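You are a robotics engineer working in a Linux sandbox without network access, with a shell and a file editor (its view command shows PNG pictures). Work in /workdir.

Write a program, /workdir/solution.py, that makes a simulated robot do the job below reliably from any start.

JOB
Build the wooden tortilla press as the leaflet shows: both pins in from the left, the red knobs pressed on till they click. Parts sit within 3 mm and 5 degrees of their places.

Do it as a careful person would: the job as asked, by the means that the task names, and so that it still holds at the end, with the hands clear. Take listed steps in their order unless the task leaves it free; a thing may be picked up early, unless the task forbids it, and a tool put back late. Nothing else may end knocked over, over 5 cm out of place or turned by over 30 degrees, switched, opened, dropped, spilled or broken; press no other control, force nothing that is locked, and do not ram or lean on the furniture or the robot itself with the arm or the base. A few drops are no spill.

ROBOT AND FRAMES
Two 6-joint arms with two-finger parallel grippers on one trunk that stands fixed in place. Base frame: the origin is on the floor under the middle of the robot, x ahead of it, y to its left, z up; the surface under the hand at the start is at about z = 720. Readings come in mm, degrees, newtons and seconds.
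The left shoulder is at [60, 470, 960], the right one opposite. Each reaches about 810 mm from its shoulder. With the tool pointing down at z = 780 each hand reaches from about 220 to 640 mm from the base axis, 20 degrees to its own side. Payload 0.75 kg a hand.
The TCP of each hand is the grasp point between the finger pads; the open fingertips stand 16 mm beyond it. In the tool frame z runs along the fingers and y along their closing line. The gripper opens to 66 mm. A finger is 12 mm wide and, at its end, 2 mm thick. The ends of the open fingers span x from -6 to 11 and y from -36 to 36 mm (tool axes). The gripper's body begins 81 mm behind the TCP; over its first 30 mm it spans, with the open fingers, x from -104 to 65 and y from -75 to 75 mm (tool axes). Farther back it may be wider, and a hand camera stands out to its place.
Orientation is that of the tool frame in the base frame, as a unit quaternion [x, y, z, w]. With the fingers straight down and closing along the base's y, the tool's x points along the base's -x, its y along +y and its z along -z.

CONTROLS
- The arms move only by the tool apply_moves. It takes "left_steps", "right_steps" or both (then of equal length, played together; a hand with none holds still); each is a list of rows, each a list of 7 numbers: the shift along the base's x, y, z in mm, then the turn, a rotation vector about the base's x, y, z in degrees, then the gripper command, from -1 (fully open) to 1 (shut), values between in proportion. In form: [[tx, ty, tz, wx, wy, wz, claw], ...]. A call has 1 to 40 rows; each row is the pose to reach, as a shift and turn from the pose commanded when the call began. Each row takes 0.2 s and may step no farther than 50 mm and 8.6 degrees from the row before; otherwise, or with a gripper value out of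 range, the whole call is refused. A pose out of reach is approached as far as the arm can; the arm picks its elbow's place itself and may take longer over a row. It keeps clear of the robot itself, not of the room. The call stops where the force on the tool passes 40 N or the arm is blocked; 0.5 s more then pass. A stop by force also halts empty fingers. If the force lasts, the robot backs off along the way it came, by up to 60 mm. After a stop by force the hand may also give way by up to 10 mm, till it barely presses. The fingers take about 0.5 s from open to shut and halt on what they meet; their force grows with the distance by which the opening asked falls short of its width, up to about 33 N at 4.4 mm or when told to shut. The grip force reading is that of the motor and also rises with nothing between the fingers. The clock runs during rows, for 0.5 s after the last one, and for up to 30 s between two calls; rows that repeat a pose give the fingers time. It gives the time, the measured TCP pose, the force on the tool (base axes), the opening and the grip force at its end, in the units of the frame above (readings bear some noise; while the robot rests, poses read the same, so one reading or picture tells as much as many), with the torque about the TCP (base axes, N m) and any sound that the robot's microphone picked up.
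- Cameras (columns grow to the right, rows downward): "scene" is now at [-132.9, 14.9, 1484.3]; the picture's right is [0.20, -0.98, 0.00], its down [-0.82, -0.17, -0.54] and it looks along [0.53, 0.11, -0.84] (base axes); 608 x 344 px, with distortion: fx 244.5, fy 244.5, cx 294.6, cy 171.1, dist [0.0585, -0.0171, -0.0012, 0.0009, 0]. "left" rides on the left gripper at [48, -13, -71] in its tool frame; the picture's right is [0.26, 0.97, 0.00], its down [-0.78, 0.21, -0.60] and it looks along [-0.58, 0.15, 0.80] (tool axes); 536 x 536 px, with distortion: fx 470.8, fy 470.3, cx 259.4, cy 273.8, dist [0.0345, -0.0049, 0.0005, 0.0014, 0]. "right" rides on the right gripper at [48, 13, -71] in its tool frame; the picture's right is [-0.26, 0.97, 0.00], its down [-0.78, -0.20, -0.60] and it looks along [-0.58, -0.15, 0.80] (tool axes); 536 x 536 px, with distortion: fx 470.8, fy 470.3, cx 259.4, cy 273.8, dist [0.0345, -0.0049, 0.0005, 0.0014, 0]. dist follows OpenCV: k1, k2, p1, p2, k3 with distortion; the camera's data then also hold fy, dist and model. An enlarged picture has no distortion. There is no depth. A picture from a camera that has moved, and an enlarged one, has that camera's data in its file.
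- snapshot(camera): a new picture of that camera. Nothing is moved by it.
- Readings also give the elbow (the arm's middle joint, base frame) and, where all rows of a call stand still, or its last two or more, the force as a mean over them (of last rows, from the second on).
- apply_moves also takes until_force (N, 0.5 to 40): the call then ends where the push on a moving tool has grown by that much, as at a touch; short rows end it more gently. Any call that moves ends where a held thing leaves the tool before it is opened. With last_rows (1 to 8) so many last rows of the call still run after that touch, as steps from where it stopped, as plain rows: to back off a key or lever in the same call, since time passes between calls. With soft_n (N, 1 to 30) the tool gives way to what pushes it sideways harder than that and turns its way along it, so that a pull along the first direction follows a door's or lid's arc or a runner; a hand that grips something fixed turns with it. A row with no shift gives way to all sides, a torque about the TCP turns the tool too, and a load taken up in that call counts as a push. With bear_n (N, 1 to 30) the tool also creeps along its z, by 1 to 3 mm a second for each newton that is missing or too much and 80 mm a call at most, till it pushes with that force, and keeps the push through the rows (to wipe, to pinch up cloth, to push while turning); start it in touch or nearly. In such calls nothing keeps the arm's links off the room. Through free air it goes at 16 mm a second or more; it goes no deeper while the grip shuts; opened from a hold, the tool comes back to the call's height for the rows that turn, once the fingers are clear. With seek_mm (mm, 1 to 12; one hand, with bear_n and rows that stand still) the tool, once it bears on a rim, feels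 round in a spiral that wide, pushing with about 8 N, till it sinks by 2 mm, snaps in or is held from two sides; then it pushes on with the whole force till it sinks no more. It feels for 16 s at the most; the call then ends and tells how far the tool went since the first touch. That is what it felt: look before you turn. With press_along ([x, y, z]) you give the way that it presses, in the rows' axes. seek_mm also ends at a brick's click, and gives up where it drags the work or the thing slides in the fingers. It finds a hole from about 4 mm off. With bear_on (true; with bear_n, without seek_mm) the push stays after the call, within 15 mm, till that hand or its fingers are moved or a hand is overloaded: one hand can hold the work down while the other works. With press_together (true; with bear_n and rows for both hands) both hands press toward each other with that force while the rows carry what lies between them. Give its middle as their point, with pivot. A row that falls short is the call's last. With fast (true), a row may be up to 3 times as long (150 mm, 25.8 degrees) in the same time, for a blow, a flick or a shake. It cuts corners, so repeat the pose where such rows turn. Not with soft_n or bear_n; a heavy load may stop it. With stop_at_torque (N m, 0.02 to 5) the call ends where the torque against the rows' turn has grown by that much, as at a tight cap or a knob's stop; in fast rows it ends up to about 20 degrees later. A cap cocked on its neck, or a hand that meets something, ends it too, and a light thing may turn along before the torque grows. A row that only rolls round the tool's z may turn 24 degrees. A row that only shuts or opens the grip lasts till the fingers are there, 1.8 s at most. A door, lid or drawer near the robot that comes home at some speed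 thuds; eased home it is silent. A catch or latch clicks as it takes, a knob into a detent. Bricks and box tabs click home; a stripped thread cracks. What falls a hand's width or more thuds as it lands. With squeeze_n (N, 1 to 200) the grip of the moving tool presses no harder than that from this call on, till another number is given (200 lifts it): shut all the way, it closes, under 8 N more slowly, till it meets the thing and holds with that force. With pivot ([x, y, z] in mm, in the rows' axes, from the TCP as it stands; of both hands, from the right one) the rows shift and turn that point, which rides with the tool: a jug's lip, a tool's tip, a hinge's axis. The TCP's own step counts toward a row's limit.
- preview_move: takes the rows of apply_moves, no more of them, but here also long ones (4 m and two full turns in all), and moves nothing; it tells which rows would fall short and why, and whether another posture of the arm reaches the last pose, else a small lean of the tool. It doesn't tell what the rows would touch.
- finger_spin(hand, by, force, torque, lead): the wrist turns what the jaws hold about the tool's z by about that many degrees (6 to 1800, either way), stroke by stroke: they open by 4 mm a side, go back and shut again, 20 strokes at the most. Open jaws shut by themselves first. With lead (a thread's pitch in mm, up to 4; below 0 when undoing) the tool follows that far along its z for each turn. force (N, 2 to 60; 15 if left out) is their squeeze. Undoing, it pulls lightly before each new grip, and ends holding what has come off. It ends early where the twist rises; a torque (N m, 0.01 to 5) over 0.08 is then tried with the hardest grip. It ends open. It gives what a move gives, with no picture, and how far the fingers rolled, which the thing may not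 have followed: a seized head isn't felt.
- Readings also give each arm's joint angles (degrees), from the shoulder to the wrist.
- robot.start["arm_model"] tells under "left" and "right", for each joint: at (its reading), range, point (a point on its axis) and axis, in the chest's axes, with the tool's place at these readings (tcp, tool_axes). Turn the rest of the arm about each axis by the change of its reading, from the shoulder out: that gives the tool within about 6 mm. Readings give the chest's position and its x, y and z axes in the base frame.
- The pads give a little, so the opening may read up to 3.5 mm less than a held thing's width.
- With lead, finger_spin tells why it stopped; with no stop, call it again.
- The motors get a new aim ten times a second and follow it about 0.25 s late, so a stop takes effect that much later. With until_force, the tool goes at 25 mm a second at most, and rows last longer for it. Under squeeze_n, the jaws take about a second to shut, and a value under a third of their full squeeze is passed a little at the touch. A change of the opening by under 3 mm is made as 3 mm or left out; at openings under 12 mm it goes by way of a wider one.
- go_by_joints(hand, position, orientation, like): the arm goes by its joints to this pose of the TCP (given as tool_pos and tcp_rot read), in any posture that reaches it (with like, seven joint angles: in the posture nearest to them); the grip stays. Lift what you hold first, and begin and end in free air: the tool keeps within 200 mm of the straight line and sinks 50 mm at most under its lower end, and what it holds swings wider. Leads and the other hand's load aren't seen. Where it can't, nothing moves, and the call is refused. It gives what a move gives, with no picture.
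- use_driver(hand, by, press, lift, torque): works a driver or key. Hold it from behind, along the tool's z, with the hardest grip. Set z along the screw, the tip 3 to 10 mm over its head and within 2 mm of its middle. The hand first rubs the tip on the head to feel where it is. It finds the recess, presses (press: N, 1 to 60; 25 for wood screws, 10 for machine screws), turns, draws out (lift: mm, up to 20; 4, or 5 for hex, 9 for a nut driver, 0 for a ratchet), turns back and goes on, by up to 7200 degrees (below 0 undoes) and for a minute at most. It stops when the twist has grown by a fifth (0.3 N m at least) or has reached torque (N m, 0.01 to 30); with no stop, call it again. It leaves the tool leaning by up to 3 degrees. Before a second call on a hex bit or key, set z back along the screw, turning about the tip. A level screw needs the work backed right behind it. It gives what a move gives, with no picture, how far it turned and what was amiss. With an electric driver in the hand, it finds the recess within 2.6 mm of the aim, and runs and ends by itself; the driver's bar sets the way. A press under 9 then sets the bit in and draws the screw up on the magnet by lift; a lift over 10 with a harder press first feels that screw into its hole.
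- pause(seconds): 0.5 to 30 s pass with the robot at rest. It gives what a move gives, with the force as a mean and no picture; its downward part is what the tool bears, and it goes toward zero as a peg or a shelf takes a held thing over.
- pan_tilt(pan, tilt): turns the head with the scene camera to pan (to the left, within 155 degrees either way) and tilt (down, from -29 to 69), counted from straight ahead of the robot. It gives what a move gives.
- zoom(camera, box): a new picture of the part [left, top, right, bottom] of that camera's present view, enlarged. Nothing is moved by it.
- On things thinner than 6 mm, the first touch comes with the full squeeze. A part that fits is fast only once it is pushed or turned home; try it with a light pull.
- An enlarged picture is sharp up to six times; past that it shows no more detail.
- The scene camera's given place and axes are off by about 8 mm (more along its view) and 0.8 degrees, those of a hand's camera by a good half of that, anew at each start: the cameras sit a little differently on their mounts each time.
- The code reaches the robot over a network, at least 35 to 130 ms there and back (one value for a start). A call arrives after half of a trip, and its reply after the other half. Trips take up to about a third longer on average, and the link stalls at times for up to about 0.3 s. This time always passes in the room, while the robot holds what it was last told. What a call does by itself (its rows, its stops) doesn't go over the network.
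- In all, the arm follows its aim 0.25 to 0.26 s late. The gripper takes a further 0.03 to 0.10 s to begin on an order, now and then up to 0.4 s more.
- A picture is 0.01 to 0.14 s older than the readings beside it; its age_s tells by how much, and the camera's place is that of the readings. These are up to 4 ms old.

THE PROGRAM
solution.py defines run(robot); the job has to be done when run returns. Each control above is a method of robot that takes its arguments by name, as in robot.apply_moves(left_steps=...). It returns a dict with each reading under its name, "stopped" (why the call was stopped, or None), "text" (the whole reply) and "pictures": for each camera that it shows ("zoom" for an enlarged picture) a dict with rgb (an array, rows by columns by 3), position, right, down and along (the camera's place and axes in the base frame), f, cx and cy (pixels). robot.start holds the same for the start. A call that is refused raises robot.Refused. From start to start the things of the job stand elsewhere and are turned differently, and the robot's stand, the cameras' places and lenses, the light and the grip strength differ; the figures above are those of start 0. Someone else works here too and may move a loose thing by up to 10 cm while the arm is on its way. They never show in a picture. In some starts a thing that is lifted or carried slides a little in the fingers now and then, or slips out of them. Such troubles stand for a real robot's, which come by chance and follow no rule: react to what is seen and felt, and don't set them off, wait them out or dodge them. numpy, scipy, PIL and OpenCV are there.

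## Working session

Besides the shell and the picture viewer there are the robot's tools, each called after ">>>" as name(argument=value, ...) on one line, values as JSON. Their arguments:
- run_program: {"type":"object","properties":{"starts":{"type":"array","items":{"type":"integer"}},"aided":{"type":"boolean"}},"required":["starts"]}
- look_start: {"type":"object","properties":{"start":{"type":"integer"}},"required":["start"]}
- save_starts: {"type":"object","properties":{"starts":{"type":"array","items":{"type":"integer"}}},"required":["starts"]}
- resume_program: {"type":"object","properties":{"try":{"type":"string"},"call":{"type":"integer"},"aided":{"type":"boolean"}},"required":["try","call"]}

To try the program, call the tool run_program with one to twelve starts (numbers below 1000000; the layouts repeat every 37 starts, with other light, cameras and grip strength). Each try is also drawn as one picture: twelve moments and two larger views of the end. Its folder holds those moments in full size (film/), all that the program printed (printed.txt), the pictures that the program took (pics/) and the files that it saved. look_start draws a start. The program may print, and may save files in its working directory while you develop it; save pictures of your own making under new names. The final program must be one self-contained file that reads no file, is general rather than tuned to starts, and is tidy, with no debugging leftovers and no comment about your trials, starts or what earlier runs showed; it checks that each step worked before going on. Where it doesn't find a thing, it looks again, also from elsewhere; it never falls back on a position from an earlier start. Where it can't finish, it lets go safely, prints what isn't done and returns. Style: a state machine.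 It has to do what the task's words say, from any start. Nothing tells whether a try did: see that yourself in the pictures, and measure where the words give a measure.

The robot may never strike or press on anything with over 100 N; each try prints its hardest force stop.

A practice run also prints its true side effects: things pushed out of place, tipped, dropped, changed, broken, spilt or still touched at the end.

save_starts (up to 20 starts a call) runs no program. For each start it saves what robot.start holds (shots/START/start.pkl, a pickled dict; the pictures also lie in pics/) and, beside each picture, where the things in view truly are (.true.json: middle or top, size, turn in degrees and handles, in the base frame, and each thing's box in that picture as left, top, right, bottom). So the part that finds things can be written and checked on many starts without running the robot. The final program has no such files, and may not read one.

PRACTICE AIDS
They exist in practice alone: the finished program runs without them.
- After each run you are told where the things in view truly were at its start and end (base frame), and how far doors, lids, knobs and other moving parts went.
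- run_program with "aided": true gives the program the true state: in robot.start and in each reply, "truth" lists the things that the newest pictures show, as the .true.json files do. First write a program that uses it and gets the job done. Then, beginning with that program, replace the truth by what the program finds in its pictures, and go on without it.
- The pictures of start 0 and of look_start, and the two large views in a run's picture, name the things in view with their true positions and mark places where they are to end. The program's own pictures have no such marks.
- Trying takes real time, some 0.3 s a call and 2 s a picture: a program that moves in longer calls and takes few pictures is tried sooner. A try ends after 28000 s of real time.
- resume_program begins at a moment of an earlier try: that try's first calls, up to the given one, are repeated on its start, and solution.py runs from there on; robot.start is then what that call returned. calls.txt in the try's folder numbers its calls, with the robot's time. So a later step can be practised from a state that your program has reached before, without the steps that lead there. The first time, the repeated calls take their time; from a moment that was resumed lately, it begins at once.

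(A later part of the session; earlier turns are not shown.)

View /workdir/runs/047_start112/film.png

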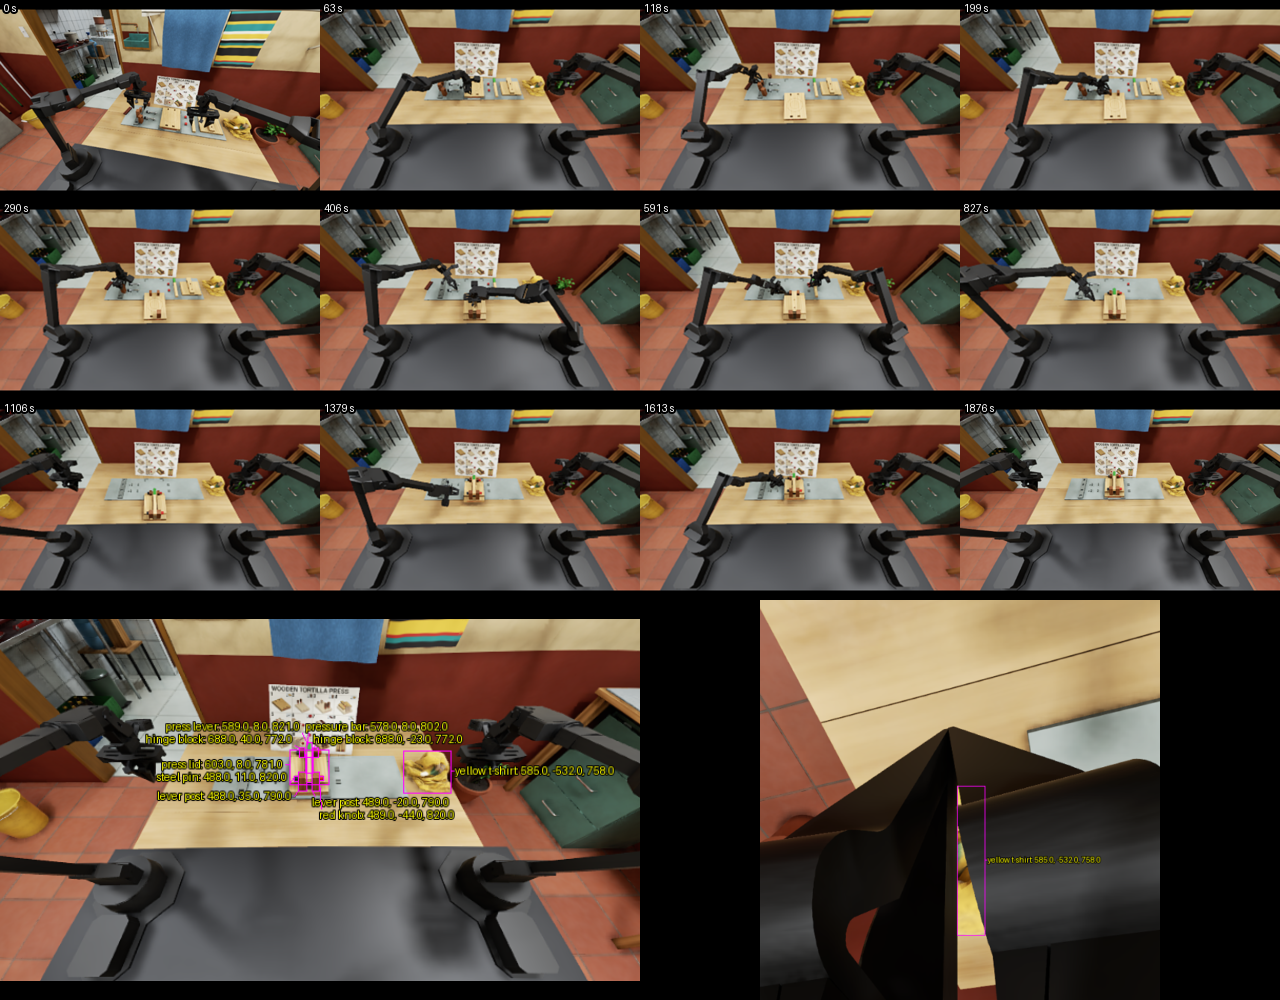

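View /workdir/runs/047_start114/film.png

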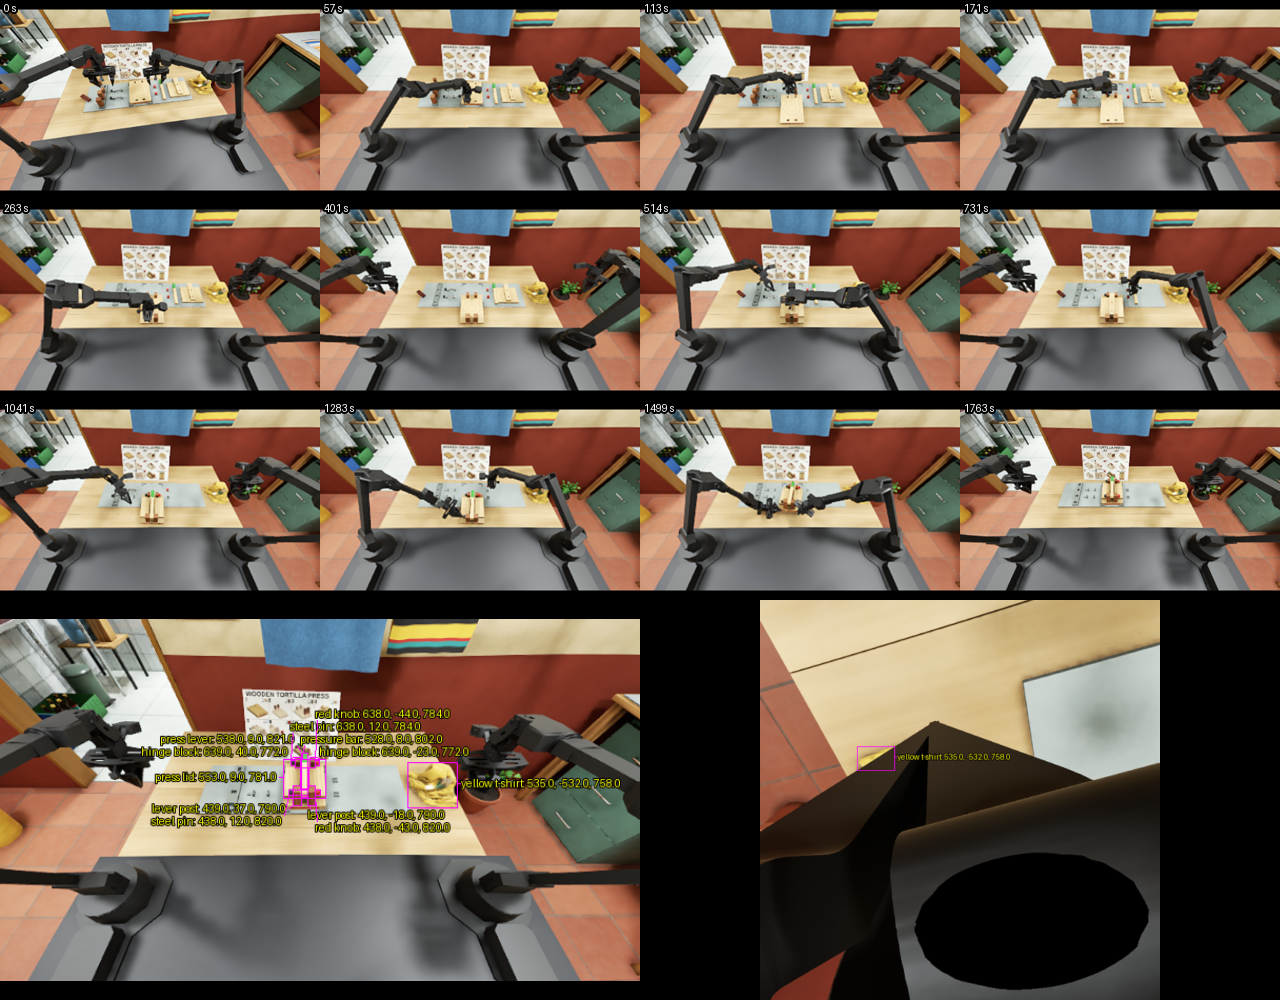

